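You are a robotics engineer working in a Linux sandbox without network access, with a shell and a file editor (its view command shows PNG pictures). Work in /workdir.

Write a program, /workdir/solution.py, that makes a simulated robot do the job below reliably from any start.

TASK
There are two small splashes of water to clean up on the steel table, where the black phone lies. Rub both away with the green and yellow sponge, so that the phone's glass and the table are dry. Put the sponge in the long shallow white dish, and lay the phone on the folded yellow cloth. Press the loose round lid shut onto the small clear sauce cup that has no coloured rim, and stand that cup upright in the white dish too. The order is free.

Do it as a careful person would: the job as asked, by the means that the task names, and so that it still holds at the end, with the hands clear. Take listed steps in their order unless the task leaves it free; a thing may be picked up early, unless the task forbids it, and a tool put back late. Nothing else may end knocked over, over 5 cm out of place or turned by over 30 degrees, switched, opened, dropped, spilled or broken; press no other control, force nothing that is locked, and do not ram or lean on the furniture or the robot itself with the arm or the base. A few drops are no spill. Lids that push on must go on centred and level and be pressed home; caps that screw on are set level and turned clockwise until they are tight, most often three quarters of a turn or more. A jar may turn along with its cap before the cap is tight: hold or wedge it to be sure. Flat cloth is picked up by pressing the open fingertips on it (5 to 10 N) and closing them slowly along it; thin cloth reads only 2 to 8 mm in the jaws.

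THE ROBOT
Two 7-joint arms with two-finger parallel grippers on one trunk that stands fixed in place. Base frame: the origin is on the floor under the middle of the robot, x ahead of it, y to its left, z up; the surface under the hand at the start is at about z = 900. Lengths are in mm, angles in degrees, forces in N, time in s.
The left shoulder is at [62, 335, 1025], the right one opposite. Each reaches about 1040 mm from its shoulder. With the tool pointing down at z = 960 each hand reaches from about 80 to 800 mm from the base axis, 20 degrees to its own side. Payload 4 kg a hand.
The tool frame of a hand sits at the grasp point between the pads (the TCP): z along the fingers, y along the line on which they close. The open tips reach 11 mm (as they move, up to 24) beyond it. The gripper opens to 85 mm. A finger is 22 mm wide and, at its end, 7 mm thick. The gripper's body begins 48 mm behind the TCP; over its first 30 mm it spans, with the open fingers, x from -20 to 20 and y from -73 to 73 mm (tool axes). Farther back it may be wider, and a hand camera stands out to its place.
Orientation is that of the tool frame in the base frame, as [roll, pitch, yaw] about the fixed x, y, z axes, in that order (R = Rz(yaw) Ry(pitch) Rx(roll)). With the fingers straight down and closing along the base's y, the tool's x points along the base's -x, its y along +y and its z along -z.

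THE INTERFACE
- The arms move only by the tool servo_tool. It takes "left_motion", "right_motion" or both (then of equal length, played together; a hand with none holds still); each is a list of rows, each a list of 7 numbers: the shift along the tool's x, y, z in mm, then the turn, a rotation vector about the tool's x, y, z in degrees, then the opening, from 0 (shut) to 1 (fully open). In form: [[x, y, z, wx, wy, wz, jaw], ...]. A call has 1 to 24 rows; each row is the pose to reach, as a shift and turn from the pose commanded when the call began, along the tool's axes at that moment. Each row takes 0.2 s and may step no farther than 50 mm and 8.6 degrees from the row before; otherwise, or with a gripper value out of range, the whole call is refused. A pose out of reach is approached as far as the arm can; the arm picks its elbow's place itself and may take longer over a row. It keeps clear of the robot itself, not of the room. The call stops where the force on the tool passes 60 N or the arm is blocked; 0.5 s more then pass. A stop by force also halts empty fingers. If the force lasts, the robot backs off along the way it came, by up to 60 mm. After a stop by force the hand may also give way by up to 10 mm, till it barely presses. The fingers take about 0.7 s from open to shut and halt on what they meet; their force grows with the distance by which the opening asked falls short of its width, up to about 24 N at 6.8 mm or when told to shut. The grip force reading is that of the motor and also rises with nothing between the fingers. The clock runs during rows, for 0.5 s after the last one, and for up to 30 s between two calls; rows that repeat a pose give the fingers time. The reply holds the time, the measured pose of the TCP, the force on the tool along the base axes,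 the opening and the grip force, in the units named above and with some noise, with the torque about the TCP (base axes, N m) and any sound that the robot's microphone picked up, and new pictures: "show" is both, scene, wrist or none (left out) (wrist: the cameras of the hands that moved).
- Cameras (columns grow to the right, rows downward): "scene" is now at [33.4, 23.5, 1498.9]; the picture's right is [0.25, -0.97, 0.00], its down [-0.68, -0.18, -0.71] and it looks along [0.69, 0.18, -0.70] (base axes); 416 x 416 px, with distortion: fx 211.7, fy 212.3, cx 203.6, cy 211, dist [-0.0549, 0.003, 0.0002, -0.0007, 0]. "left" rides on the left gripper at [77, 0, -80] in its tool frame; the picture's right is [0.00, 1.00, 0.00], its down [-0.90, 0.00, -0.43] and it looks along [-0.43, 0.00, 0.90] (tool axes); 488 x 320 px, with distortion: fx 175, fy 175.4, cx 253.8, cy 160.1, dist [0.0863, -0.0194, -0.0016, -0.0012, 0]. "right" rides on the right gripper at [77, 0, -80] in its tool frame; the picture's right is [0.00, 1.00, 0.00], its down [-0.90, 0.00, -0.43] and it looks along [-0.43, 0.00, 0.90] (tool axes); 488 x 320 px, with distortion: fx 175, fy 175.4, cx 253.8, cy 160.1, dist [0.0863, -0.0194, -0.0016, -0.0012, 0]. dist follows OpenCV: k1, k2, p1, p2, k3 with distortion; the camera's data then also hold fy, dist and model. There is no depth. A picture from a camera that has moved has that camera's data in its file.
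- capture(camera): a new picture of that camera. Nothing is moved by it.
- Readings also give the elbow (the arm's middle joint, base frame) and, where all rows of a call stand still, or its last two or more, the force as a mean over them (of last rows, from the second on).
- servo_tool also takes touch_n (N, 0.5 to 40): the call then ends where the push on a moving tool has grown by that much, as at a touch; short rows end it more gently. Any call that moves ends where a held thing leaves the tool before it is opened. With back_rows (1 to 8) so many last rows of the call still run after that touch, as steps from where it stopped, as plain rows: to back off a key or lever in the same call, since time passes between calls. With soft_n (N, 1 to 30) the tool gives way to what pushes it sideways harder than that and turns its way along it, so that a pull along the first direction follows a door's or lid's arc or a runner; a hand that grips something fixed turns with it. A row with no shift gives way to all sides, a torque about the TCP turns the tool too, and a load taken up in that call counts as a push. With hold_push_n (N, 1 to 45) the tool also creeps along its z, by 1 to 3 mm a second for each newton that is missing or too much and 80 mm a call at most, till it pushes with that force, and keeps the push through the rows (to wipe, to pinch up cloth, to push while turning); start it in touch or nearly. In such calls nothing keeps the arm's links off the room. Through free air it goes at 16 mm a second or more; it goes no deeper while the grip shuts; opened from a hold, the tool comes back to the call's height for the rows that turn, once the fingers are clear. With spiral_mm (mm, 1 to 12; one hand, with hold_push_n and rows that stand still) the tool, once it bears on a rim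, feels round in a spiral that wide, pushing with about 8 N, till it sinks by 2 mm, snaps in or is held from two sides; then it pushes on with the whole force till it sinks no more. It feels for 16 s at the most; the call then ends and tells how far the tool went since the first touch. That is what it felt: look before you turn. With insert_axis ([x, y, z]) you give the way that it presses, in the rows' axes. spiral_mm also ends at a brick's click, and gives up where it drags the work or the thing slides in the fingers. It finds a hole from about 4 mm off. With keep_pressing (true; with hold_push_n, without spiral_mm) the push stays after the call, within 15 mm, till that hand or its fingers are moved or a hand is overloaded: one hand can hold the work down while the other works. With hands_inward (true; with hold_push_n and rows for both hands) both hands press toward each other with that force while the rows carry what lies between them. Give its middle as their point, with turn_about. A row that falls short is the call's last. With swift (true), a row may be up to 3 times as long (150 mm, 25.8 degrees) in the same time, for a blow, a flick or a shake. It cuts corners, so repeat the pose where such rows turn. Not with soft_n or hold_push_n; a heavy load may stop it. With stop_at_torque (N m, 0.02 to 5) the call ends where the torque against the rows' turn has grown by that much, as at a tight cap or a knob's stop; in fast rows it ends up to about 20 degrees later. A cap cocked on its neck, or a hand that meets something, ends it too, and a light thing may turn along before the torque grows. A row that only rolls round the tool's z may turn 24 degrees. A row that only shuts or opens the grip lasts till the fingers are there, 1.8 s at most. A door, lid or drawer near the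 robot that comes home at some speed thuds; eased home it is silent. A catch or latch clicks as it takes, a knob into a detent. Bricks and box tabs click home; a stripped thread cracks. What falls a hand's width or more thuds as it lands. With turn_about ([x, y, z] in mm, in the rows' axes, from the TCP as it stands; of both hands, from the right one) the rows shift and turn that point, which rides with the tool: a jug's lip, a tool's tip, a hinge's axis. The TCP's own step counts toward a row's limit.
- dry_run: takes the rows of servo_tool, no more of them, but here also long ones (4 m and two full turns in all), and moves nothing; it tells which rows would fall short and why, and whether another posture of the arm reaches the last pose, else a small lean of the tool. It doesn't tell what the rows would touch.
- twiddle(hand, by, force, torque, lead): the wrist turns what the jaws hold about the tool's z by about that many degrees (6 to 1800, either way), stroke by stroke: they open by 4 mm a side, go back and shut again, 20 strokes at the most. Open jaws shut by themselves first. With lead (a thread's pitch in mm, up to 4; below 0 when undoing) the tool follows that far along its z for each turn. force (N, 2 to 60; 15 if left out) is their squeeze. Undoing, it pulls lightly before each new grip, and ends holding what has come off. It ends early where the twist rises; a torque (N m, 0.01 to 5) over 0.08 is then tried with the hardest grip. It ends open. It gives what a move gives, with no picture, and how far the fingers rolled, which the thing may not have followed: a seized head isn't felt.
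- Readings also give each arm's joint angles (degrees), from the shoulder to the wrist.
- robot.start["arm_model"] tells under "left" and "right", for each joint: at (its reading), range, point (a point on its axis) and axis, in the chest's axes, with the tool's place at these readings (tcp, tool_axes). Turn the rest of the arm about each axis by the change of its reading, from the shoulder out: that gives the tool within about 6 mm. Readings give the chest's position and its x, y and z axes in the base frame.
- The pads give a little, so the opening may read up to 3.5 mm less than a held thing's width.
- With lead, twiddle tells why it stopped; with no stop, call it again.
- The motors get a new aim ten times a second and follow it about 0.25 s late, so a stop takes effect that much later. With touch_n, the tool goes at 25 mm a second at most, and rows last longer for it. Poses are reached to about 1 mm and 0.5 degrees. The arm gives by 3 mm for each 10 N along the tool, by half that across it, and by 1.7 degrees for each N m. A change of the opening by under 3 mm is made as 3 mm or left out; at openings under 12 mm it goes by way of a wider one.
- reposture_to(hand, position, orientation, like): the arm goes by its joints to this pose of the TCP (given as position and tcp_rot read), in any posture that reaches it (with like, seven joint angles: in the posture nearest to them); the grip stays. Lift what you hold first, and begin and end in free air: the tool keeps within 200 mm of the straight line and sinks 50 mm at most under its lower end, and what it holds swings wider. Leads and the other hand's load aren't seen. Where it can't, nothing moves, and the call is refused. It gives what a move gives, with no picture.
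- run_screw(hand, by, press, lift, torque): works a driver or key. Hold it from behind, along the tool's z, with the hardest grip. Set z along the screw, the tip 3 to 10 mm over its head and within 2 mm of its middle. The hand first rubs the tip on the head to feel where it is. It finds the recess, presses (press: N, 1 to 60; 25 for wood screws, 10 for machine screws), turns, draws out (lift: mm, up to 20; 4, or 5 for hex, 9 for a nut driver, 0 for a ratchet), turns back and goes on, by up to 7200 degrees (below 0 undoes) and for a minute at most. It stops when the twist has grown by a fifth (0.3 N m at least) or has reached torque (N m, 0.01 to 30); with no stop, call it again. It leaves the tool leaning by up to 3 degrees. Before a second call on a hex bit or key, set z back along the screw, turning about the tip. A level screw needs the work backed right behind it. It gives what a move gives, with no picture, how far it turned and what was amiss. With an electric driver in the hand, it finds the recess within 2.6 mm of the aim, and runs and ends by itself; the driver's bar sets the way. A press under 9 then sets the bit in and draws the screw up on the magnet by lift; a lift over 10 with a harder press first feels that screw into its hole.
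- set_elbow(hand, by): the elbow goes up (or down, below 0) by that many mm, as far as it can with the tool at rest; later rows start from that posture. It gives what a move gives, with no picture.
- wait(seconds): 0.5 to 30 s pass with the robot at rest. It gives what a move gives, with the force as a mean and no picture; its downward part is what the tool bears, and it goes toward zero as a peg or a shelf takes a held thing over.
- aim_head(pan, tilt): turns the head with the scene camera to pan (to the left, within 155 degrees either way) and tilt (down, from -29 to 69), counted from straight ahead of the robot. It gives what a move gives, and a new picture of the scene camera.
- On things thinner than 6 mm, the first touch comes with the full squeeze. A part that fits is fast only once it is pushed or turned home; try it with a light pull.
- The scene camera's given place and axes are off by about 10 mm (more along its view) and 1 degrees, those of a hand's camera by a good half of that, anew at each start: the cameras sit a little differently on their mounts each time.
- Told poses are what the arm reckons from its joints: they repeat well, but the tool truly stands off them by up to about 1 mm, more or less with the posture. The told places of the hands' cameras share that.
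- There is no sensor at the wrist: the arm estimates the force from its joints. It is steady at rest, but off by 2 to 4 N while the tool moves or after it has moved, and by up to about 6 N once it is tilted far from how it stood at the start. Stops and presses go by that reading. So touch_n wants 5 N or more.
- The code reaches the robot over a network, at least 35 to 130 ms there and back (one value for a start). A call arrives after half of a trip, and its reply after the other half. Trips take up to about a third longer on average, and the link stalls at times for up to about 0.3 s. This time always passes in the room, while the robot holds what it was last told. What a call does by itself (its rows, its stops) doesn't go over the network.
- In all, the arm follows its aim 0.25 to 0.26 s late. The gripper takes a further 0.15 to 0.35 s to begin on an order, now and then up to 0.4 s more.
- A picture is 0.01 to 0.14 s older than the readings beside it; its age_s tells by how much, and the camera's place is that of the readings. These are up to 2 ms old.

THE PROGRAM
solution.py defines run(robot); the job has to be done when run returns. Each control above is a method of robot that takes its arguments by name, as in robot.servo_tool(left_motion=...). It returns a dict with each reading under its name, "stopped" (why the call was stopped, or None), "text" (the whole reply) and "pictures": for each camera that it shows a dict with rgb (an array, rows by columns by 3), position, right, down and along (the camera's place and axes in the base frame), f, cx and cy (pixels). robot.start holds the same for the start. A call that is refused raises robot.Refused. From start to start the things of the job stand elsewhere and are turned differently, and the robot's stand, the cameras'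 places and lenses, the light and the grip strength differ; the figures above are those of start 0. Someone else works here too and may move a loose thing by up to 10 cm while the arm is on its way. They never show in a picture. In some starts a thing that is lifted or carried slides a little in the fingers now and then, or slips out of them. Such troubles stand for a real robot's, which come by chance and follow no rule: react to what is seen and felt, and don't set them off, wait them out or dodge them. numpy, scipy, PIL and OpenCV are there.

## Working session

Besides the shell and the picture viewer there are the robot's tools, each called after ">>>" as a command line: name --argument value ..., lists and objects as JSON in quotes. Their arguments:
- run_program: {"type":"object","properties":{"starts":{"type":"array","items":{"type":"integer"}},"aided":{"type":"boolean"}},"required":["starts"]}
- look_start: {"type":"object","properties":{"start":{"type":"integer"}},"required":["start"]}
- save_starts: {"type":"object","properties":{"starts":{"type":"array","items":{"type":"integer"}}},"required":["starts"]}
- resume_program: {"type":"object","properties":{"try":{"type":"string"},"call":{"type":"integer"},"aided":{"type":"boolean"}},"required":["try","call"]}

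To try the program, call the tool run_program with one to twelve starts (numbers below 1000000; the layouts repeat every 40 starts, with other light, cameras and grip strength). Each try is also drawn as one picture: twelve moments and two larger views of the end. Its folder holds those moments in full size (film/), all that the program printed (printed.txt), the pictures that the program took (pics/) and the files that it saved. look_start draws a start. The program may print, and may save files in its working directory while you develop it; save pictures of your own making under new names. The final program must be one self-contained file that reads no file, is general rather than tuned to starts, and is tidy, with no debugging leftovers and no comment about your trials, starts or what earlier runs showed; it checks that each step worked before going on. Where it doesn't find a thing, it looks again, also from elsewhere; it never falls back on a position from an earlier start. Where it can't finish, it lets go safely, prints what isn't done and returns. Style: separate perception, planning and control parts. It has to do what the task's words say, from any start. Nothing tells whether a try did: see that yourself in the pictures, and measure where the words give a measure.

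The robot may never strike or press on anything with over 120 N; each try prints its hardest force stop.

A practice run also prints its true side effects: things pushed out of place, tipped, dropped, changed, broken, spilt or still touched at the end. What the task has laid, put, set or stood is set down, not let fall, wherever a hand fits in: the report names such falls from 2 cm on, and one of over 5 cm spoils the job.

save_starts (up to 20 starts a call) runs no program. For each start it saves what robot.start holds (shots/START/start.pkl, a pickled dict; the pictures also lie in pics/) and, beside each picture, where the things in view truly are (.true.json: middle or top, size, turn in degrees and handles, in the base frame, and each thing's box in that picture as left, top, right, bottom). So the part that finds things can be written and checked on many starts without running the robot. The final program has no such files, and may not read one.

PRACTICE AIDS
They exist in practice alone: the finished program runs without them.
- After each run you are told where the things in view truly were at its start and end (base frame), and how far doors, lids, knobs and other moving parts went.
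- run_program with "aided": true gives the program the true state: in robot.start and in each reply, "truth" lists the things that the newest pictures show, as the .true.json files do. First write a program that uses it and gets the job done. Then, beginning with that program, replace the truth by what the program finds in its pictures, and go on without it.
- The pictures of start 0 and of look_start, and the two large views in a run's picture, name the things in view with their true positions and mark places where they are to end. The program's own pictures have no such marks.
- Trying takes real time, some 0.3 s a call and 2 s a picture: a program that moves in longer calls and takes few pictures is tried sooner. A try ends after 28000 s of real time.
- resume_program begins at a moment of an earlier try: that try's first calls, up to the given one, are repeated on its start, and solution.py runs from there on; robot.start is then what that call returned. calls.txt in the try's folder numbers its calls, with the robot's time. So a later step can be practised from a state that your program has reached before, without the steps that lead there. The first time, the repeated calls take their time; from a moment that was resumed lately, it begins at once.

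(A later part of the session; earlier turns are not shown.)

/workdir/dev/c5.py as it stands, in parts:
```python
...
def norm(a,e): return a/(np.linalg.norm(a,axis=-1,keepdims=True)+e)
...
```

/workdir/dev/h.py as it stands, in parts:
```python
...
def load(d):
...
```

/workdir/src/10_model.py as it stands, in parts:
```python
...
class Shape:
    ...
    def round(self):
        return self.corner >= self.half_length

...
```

View /workdir/runs/039_start2059/film.png

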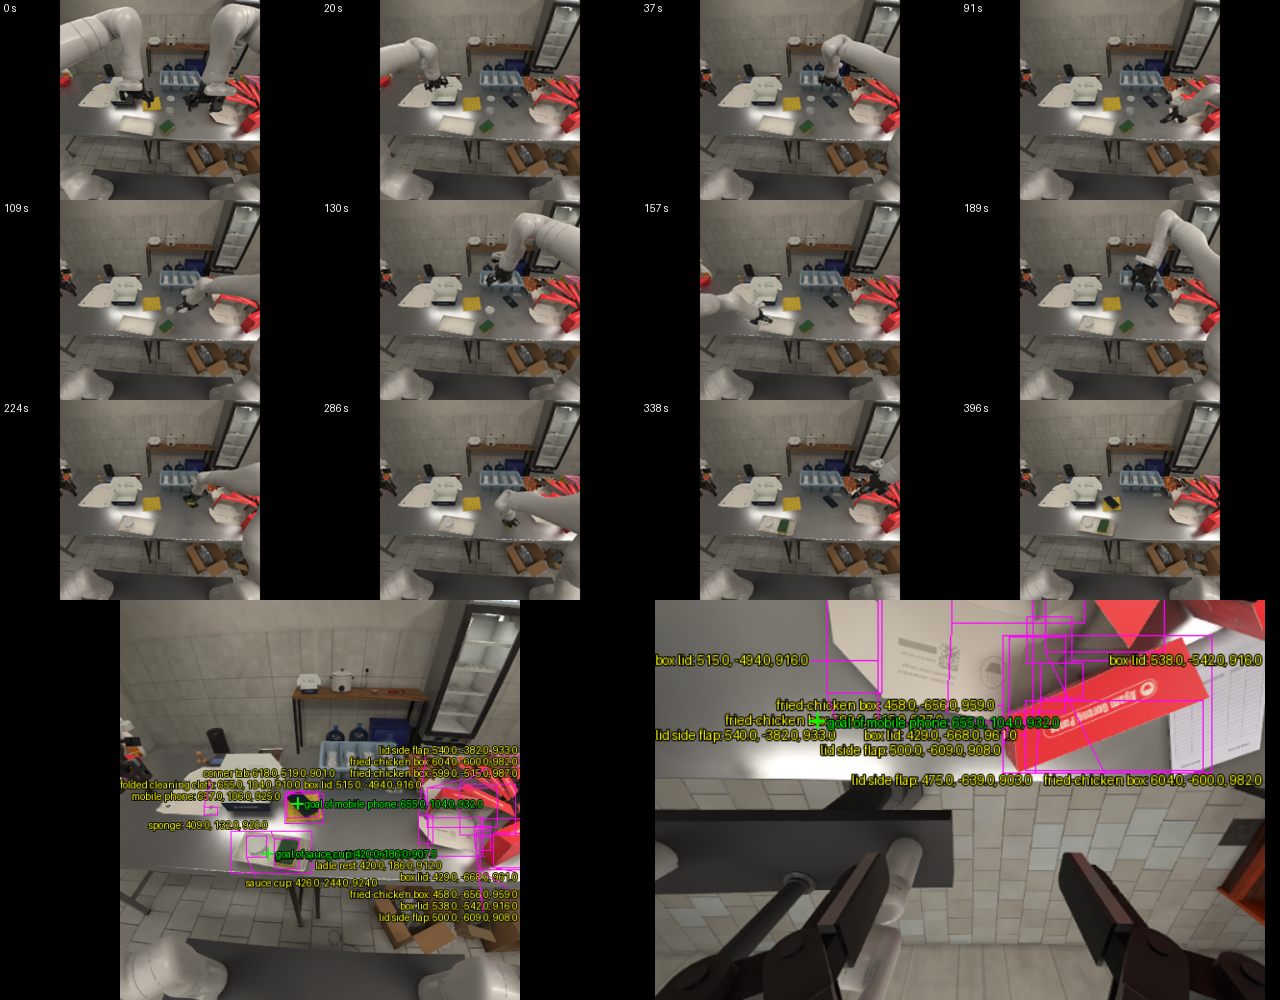

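```bash
cd /workdir && for d in runs/039_*; do echo "$d: $(ls $d/pics | grep png | tr '\n' ' ')"; done; python3 - <<'E'
from PIL import Image, ImageDraw
import glob
ds=sorted(glob.glob('runs/039_*'))
print(Image.open(sorted(glob.glob(ds[0]+'/film/*.png'))[-1]).size)
W=Image.new('RGB',(488*3,320*4))
for i,d in enumerate(ds):
    p=sorted(glob.glob(d+'/pics/*.png'))[-1]
    im=Image.open(p).convert('RGB'); ImageDraw.Draw(im).text((4,4),d[-4:],fill=(255,0,0))
    W.paste(im,(488*(i%3),320*(i//3)))
W.save('dev/end_dish.png')
W=Image.new('RGB',(488*3,320*4))
for i,d in enumerate(ds):
    p=sorted(glob.glob(d+'/pics/*.png'))[0]
    im=Image.open(p).convert('RGB'); ImageDraw.Draw(im).text((4,4),d[-4:],fill=(255,0,0))
    W.paste(im,(488*(i%3),320*(i//3)))
W.save('dev/end_phone.png')
E
```

```text
runs/039_start2059: 000_left.png 000_right.png 000_scene.png 010_left.png 013_left.png 015_left.png 018_left.png 020_left.png 025_right.png 028_right.png 030_right.png 032_right.png 035_right.png 038_right.png 040_right.png 043_right.png 045_right.png 048_right.png 050_right.png 053_right.png 056_right.png 060_right.png 064_right.png 066_right.png 084_left.png 086_left.png 089_left.png 093_left.png 096_left.png 099_left.png 101_left.png 103_left.png 105_left.png 108_left.png 115_left.png 121_right.png 123_right.png 129_right.png 133_right.png 136_right.png 145_right.png 147_right.png 149_right.png 159_right.png 168_right.png 177_right.png 186_right.png 189_right.png 191_right.png 198_right.png 200_right.png 202_right.png 204_right.png 209_right.png 211_right.png 213_right.png 215_right.png 217_right.png 221_right.png 224_right.png 226_right.png 228_right.png 235_right.png 236_right.png 237_right.png 238_right.png 242_left.png 243_left.png 244_left.png 
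runs/039_start2069: 000_left.png 000_right.png 000_scene.png 008_left.png 011_left.png 013_left.png 016_left.png 018_left.png 023_right.png 026_right.png 028_right.png 031_right.png 033_right.png 036_right.png 038_right.png 041_right.png 043_right.png 046_right.png 048_right.png 051_right.png 054_right.png 058_right.png 062_right.png 064_right.png 088_left.png 091_left.png 094_left.png 098_left.png 100_left.png 102_left.png 109_left.png 114_right.png 116_right.png 122_right.png 124_right.png 127_right.png 136_right.png 138_right.png 141_right.png 150_right.png 159_right.png 168_right.png 177_right.png 180_right.png 182_right.png 189_right.png 191_right.png 193_right.png 195_right.png 198_right.png 200_right.png 202_right.png 204_right.png 206_right.png 209_right.png 212_right.png 215_right.png 217_right.png 223_right.png 224_right.png 225_right.png 226_right.png 231_left.png 232_left.png 233_left.png 
runs/039_start2070: 000_left.png 000_right.png 000_scene.png 010_left.png 013_left.png 015_left.png 017_left.png 020_left.png 025_right.png 027_right.png 031_right.png 034_right.png 037_right.png 043_left.png 045_left.png 051_right.png 053_right.png 055_right.png 061_left.png 063_left.png 066_left.png 070_left.png 073_left.png 076_left.png 093_left.png 095_left.png 099_left.png 102_left.png 106_left.png 108_left.png 115_left.png 117_left.png 119_left.png 125_left.png 129_left.png 131_left.png 140_left.png 142_left.png 145_left.png 154_left.png 163_left.png 172_left.png 181_left.png 184_left.png 188_left.png 194_left.png 199_right.png 201_right.png 203_right.png 205_right.png 207_right.png 209_right.png 211_right.png 213_right.png 217_right.png 220_right.png 222_right.png 224_right.png 231_right.png 232_right.png 233_right.png 234_right.png 238_left.png 239_left.png 240_left.png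 
runs/039_start2071: 000_left.png 000_right.png 000_scene.png 010_left.png 013_left.png 016_left.png 019_left.png 021_left.png 026_right.png 028_right.png 032_right.png 035_right.png 037_right.png 040_right.png 042_right.png 045_right.png 047_right.png 050_right.png 055_left.png 057_left.png 061_left.png 064_left.png 068_left.png 070_left.png 089_left.png 091_left.png 095_left.png 099_left.png 101_left.png 103_left.png 110_left.png 116_right.png 119_right.png 124_right.png 127_right.png 129_right.png 138_right.png 140_right.png 143_right.png 152_right.png 161_right.png 170_right.png 179_right.png 183_right.png 185_right.png 192_right.png 194_right.png 196_right.png 199_right.png 201_right.png 204_right.png 206_right.png 208_right.png 210_right.png 214_right.png 217_right.png 219_right.png 221_right.png 228_right.png 229_right.png 230_right.png 231_right.png 235_left.png 236_left.png 237_left.png 
runs/039_start2072: 000_left.png 000_right.png 000_scene.png 009_left.png 011_left.png 014_left.png 016_left.png 018_left.png 024_right.png 026_right.png 030_right.png 032_right.png 034_right.png 037_right.png 039_right.png 042_right.png 044_right.png 047_right.png 049_right.png 051_right.png 055_right.png 059_right.png 062_right.png 065_right.png 084_left.png 086_left.png 089_left.png 093_left.png 095_left.png 098_left.png 105_left.png 110_right.png 112_right.png 118_right.png 121_right.png 123_right.png 133_right.png 135_right.png 137_right.png 147_right.png 156_right.png 165_right.png 175_right.png 178_right.png 180_right.png 187_right.png 189_right.png 191_right.png 193_right.png 195_right.png 198_right.png 200_right.png 202_right.png 204_right.png 207_right.png 210_right.png 213_right.png 215_right.png 221_right.png 222_right.png 223_right.png 224_right.png 229_left.png 230_left.png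 231_left.png 
runs/039_start2073: 000_left.png 000_right.png 000_scene.png 010_left.png 013_left.png 015_left.png 017_left.png 020_left.png 025_right.png 028_right.png 031_right.png 034_right.png 036_right.png 039_right.png 041_right.png 044_right.png 046_right.png 048_right.png 051_right.png 053_right.png 057_right.png 060_right.png 064_right.png 066_right.png 090_left.png 092_left.png 096_left.png 100_left.png 103_left.png 105_left.png 112_left.png 118_right.png 121_right.png 126_right.png 129_right.png 131_right.png 140_right.png 142_right.png 145_right.png 154_right.png 163_right.png 172_right.png 181_right.png 185_right.png 189_right.png 195_right.png 197_right.png 200_right.png 202_right.png 204_right.png 206_right.png 208_right.png 210_right.png 212_right.png 216_right.png 219_right.png 221_right.png 223_right.png 230_right.png 231_right.png 232_right.png 233_right.png 237_left.png 238_left.png 239_left.png 
runs/039_start2074: 000_left.png 000_right.png 000_scene.png 010_left.png 013_left.png 015_left.png 017_left.png 020_left.png 025_right.png 027_right.png 029_right.png 032_right.png 034_right.png 040_left.png 045_right.png 048_right.png 050_right.png 052_right.png 058_left.png 060_left.png 063_left.png 067_left.png 070_left.png 073_left.png 091_left.png 093_left.png 096_left.png 100_left.png 102_left.png 105_left.png 112_left.png 115_left.png 117_left.png 123_left.png 125_left.png 129_left.png 140_left.png 143_left.png 147_left.png 158_left.png 169_left.png 180_left.png 191_left.png 197_left.png 202_left.png 208_left.png 213_right.png 215_right.png 217_right.png 219_right.png 221_right.png 223_right.png 225_right.png 228_right.png 231_right.png 234_right.png 236_right.png 238_right.png 245_right.png 246_right.png 247_right.png 248_right.png 252_left.png 253_left.png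 254_left.png 
runs/039_start2075: 000_left.png 000_right.png 000_scene.png 008_left.png 011_left.png 013_left.png 016_left.png 018_left.png 023_right.png 026_right.png 028_right.png 031_right.png 033_right.png 036_right.png 038_right.png 041_right.png 043_right.png 046_right.png 048_right.png 051_right.png 054_right.png 058_right.png 062_right.png 064_right.png 083_left.png 085_left.png 088_left.png 092_left.png 097_left.png 099_left.png 106_left.png 112_right.png 114_right.png 120_right.png 124_right.png 127_right.png 137_right.png 139_right.png 141_right.png 151_right.png 161_right.png 170_right.png 179_right.png 181_right.png 186_right.png 192_right.png 195_right.png 197_right.png 199_right.png 202_right.png 205_right.png 208_right.png 210_right.png 212_right.png 215_right.png 218_right.png 220_right.png 222_right.png 229_right.png 230_right.png 231_right.png 232_right.png 236_left.png 237_left.png 239_left.png 
runs/039_start2076: 000_left.png 000_right.png 000_scene.png 010_left.png 013_left.png 015_left.png 017_left.png 023_left.png 028_right.png 030_right.png 034_right.png 037_right.png 040_right.png 043_right.png 050_left.png 055_right.png 058_right.png 060_right.png 063_right.png 065_right.png 068_right.png 072_right.png 075_right.png 078_right.png 100_left.png 102_left.png 105_left.png 108_left.png 112_left.png 114_left.png 121_left.png 126_right.png 128_right.png 133_right.png 136_right.png 138_right.png 147_right.png 149_right.png 152_right.png 161_right.png 170_right.png 179_right.png 188_right.png 191_right.png 193_right.png 200_right.png 202_right.png 204_right.png 206_right.png 210_right.png 213_right.png 215_right.png 217_right.png 219_right.png 222_right.png 225_right.png 228_right.png 230_right.png 236_right.png 237_right.png 238_right.png 239_right.png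 244_left.png 245_left.png 246_left.png 
runs/039_start2077: 000_left.png 000_right.png 000_scene.png 009_left.png 011_left.png 014_left.png 016_left.png 019_left.png 024_right.png 026_right.png 030_right.png 032_right.png 035_right.png 038_right.png 040_right.png 043_right.png 045_right.png 048_right.png 053_left.png 055_left.png 059_left.png 062_left.png 066_left.png 068_left.png 083_left.png 086_left.png 089_left.png 093_left.png 095_left.png 097_left.png 105_left.png 110_right.png 112_right.png 117_right.png 120_right.png 123_right.png 132_right.png 134_right.png 137_right.png 146_right.png 156_right.png 165_right.png 174_right.png 177_right.png 179_right.png 186_right.png 188_right.png 190_right.png 192_right.png 194_right.png 198_right.png 200_right.png 202_right.png 204_right.png 206_right.png 208_right.png 218_right.png 224_left.png 226_left.png 229_left.png 232_left.png 235_left.png 237_left.png 243_left.png 244_left.png 245_left.png 246_left.png 248_left.png 249_left.png 250_left.png 
runs/039_start2078: 000_left.png 000_right.png 000_scene.png 011_left.png 013_left.png 016_left.png 018_left.png 023_left.png 028_right.png 031_right.png 033_right.png 035_right.png 038_right.png 044_left.png 046_left.png 052_right.png 054_right.png 056_right.png 059_right.png 061_right.png 064_right.png 068_right.png 071_right.png 075_right.png 092_left.png 094_left.png 098_left.png 101_left.png 105_left.png 107_left.png 114_left.png 116_left.png 118_left.png 124_left.png 126_left.png 128_left.png 138_left.png 140_left.png 142_left.png 152_left.png 161_left.png 170_left.png 179_left.png 182_left.png 184_left.png 191_left.png 198_right.png 200_right.png 202_right.png 204_right.png 206_right.png 208_right.png 210_right.png 213_right.png 216_right.png 219_right.png 222_right.png 224_right.png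 231_right.png 232_right.png 233_right.png 234_right.png 235_right.png 239_left.png 241_left.png 
runs/039_start2079: 000_left.png 000_right.png 000_scene.png 010_left.png 013_left.png 016_left.png 019_left.png 021_left.png 026_right.png 029_right.png 032_right.png 036_right.png 038_right.png 041_right.png 043_right.png 046_right.png 048_right.png 051_right.png 053_right.png 055_right.png 059_right.png 062_right.png 066_right.png 069_right.png 071_right.png 091_left.png 093_left.png 096_left.png 100_left.png 103_left.png 106_left.png 113_left.png 119_right.png 121_right.png 126_right.png 129_right.png 131_right.png 140_right.png 142_right.png 144_right.png 154_right.png 163_right.png 172_right.png 181_right.png 184_right.png 186_right.png 193_right.png 195_right.png 197_right.png 200_right.png 202_right.png 205_right.png 207_right.png 209_right.png 211_right.png 214_right.png 218_right.png 220_right.png 222_right.png 224_right.png 230_right.png 231_right.png 233_right.png 234_right.png 238_left.png 239_left.png 240_left.png 
(640, 400)
```

View /workdir/dev/end_dish.png

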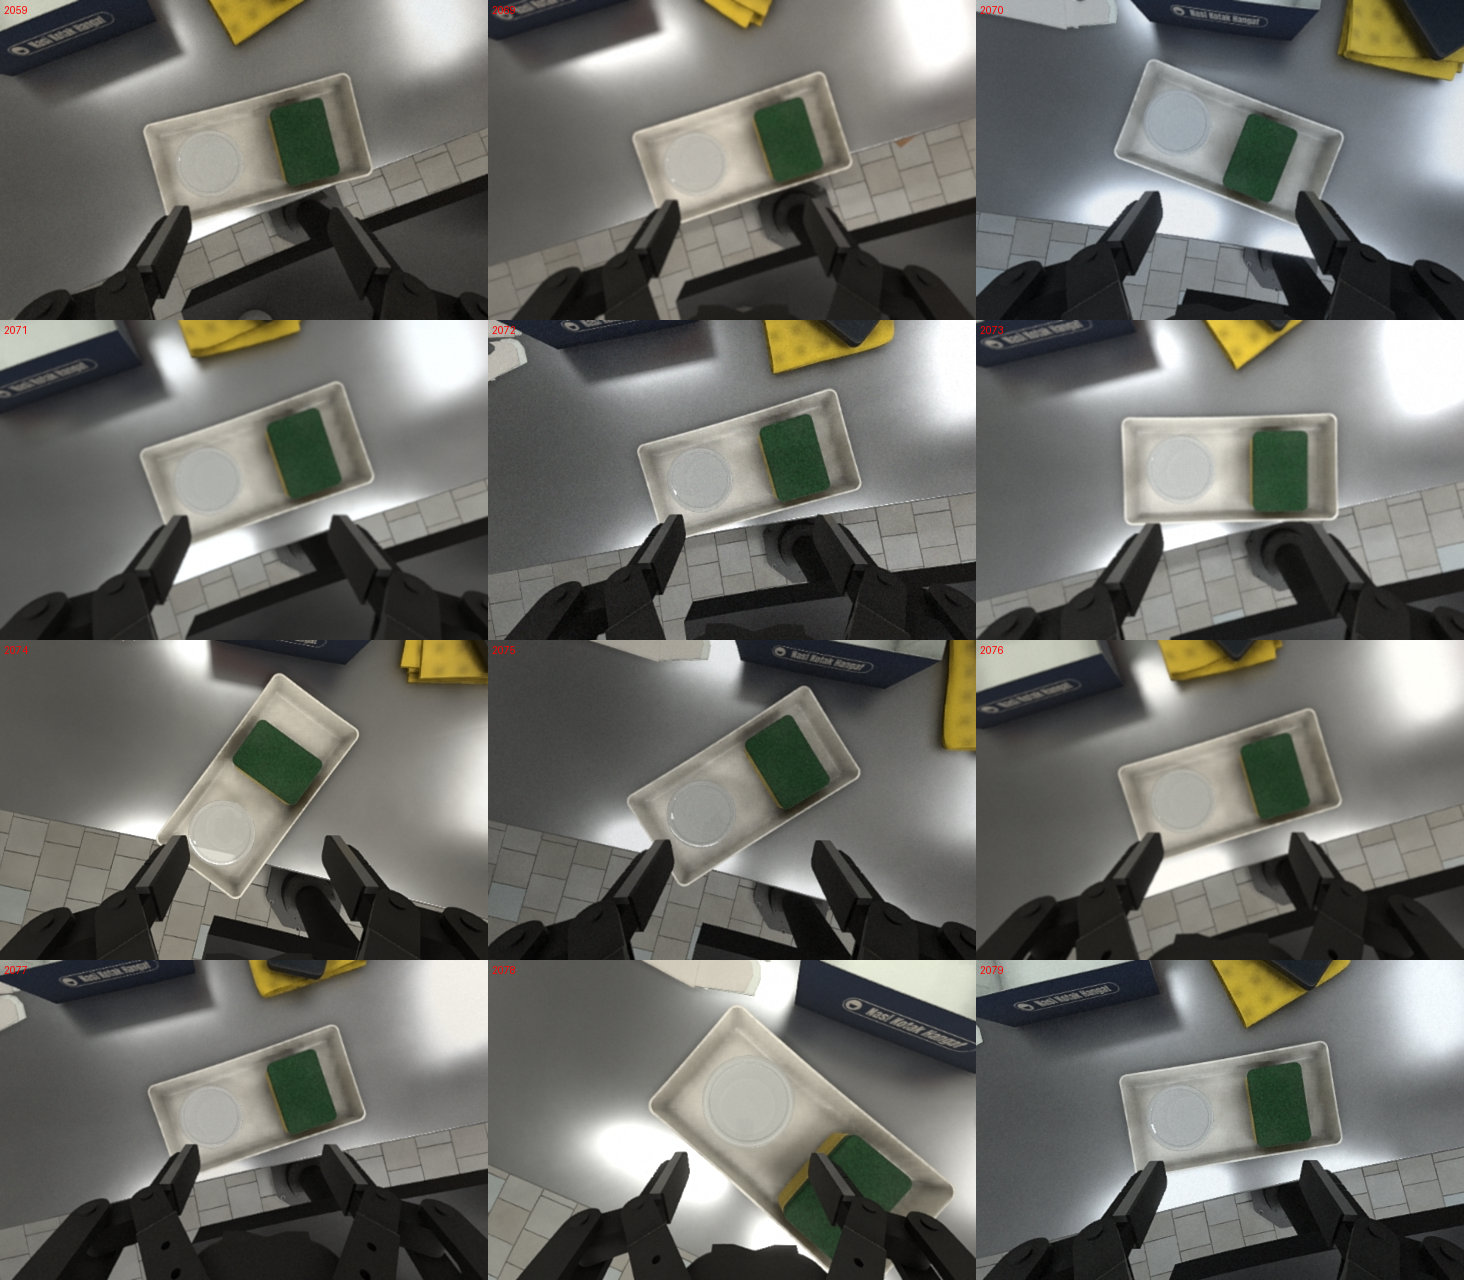

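View /workdir/dev/end_phone.png

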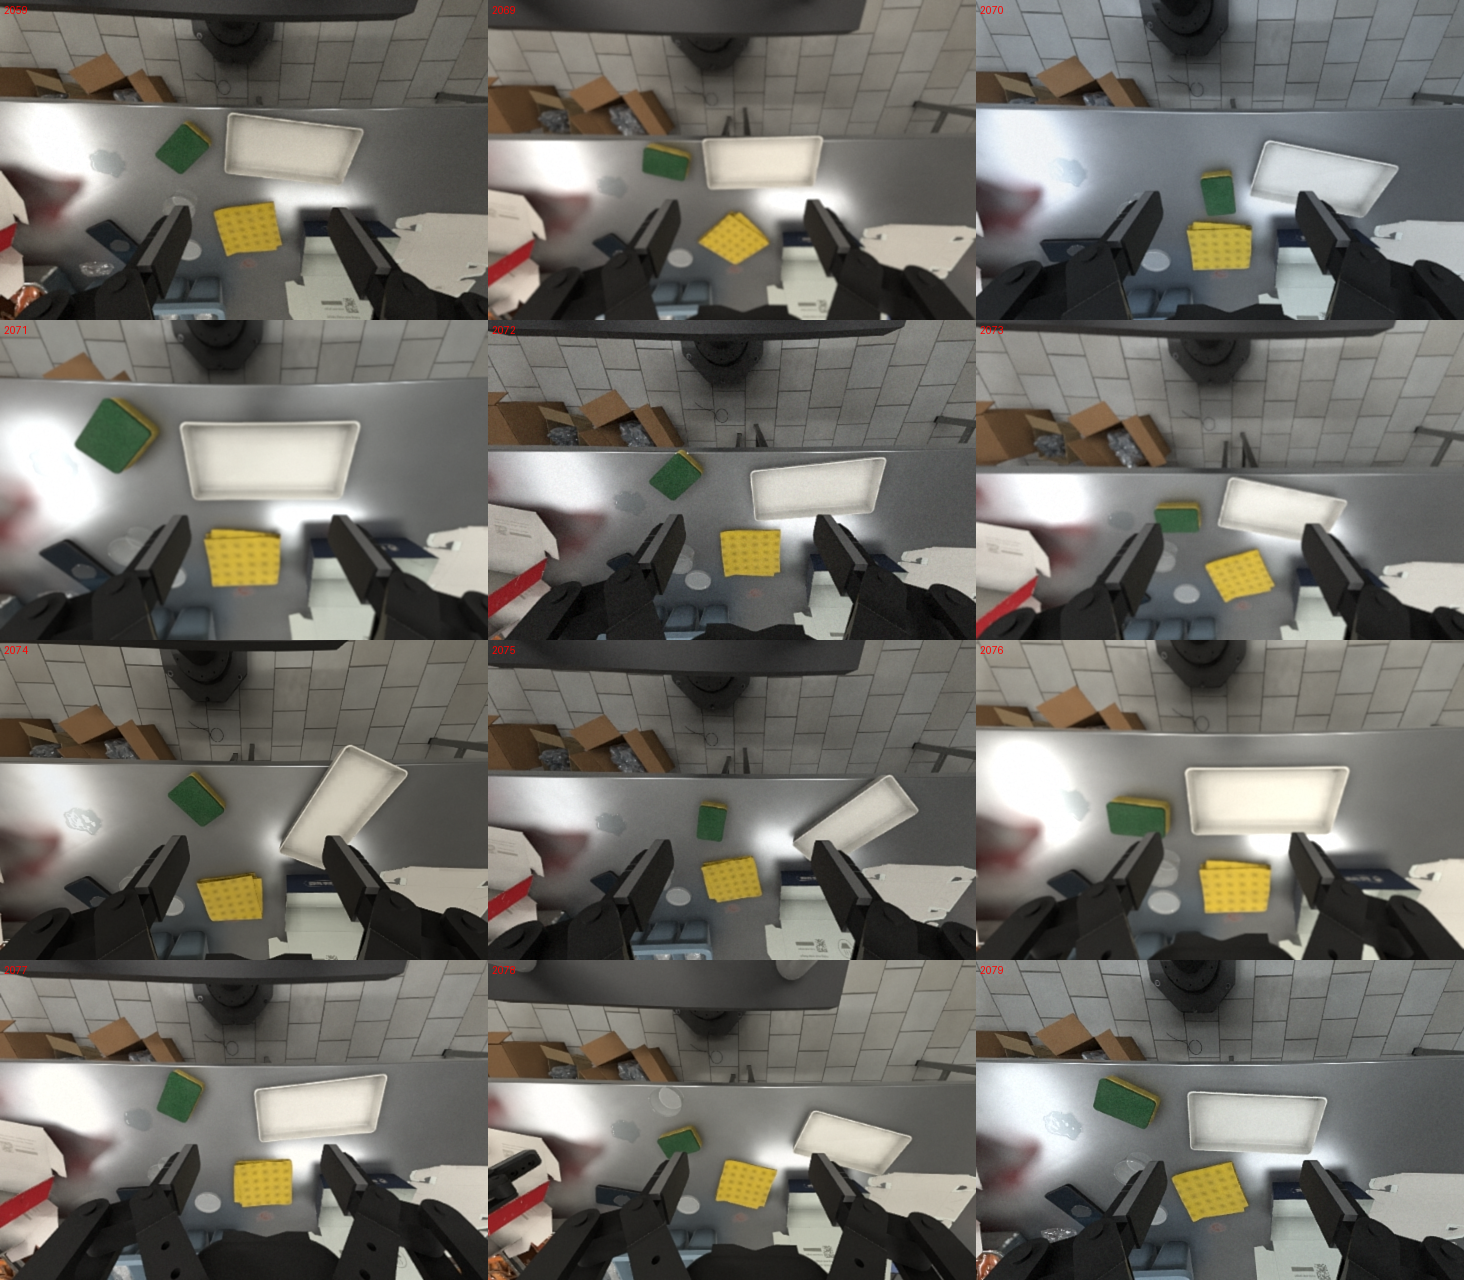

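```bash
cd /workdir && cat runs/039_start2059/pics/202_right.json | head -c 600; echo; cat > dev/drysheet.py <<'E'
import glob, json, sys, numpy as np
from PIL import Image, ImageDraw
ds=sorted(glob.glob('runs/'+sys.argv[1]))
def cams(d):
    out=[]
    for p in sorted(glob.glob(d+'/pics/*.png')):
        if 'scene' in p or '/000_' in p: continue
        j=json.load(open(p[:-4]+'.json')); out.append((p,np.array(j['position']),np.array(j['along'])))
    return out
w,h=244,160
W=Image.new('RGB',(w*6,h*len(ds)))
for i,d in enumerate(ds):
    c=cams(d)
    # triples of close views: first at a height h, next two 27.5 higher
    tr=[k for k in range(len(c)-2) if abs(c[k+1][1][2]-c[k][1][2]-27.5)<9 and abs(c[k+2][1][2]-c[k][1][2]-27.5)<9 and 1060<c[k][1][2]<1130 and 80<np.linalg.norm(c[k+1][1][:2]-c[k+2][1][:2])<130]
    print(d[-4:],[(c[k][0][-13:-4],c[k][1].round().tolist()) for k in tr])
    ks=[tr[0],tr[0]+1,tr[-2],tr[-2]+1,tr[-1],tr[-1]+1]
    for n,k in enumerate(ks):
        im=Image.open(c[k][0]).convert('RGB').crop((122,50,366,210)); ImageDraw.Draw(im).text((4,4),d[-4:]+' '+c[k][0][-13:-4].split('/')[-1],fill=(255,0,0))
        W.paste(im,(w*n,h*i))
W.save('dev/dry_sheet.png')
E
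python3 dev/drysheet.py '039_*'
```

```text
{"position": [431.1, -153.4, 1105.9], "right": [-0.0017, -1.0, 0.0061], "down": [-1.0, 0.0017, -0.0007], "along": [0.0007, -0.0061, -1.0], "f": 175.0, "cx": 253.8, "cy": 160.1, "fy": 175.4, "dist": [0.0863, -0.0194, -0.0016, -0.0012, 0], "model": "radial", "age_s": 0.095}
2059 [('043_right', [448.0, -206.0, 1079.0]), ('200_right', [448.0, -208.0, 1079.0]), ('209_right', [686.0, -246.0, 1108.0])]
2069 [('041_right', [493.0, -162.0, 1078.0]), ('191_right', [500.0, -162.0, 1078.0]), ('198_right', [734.0, -200.0, 1109.0])]
2070 [('051_right', [497.0, -114.0, 1080.0]), ('199_right', [499.0, -105.0, 1078.0]), ('205_right', [717.0, -151.0, 1108.0])]
2071 [('045_right', [450.0, -158.0, 1078.0]), ('194_right', [451.0, -156.0, 1078.0]), ('201_right', [686.0, -196.0, 1109.0])]
2072 [('042_right', [494.0, -158.0, 1078.0]), ('189_right', [502.0, -156.0, 1079.0]), ('195_right', [736.0, -196.0, 1108.0])]
2073 [('044_right', [547.0, -156.0, 1078.0]), ('197_right', [547.0, -156.0, 1078.0]), ('204_right', [786.0, -199.0, 1108.0])]
2074 [('048_right', [500.0, -114.0, 1079.0]), ('213_right', [501.0, -106.0, 1076.0]), ('219_right', [736.0, -147.0, 1108.0])]
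2075 [('041_right', [499.0, -164.0, 1078.0]), ('195_right', [502.0, -161.0, 1076.0]), ('202_right', [736.0, -197.0, 1109.0])]
2076 [('055_right', [498.0, -159.0, 1078.0]), ('202_right', [502.0, -157.0, 1078.0]), ('210_right', [736.0, -197.0, 1109.0])]
2077 [('043_right', [447.0, -162.0, 1079.0]), ('188_right', [444.0, -156.0, 1078.0]), ('194_right', [684.0, -181.0, 1109.0])]
2078 [('052_right', [448.0, -111.0, 1078.0]), ('198_right', [452.0, -111.0, 1079.0]), ('204_right', [683.0, -168.0, 1109.0])]
2079 [('046_right', [499.0, -162.0, 1080.0]), ('195_right', [499.0, -156.0, 1079.0]), ('202_right', [737.0, -199.0, 1108.0])]
```

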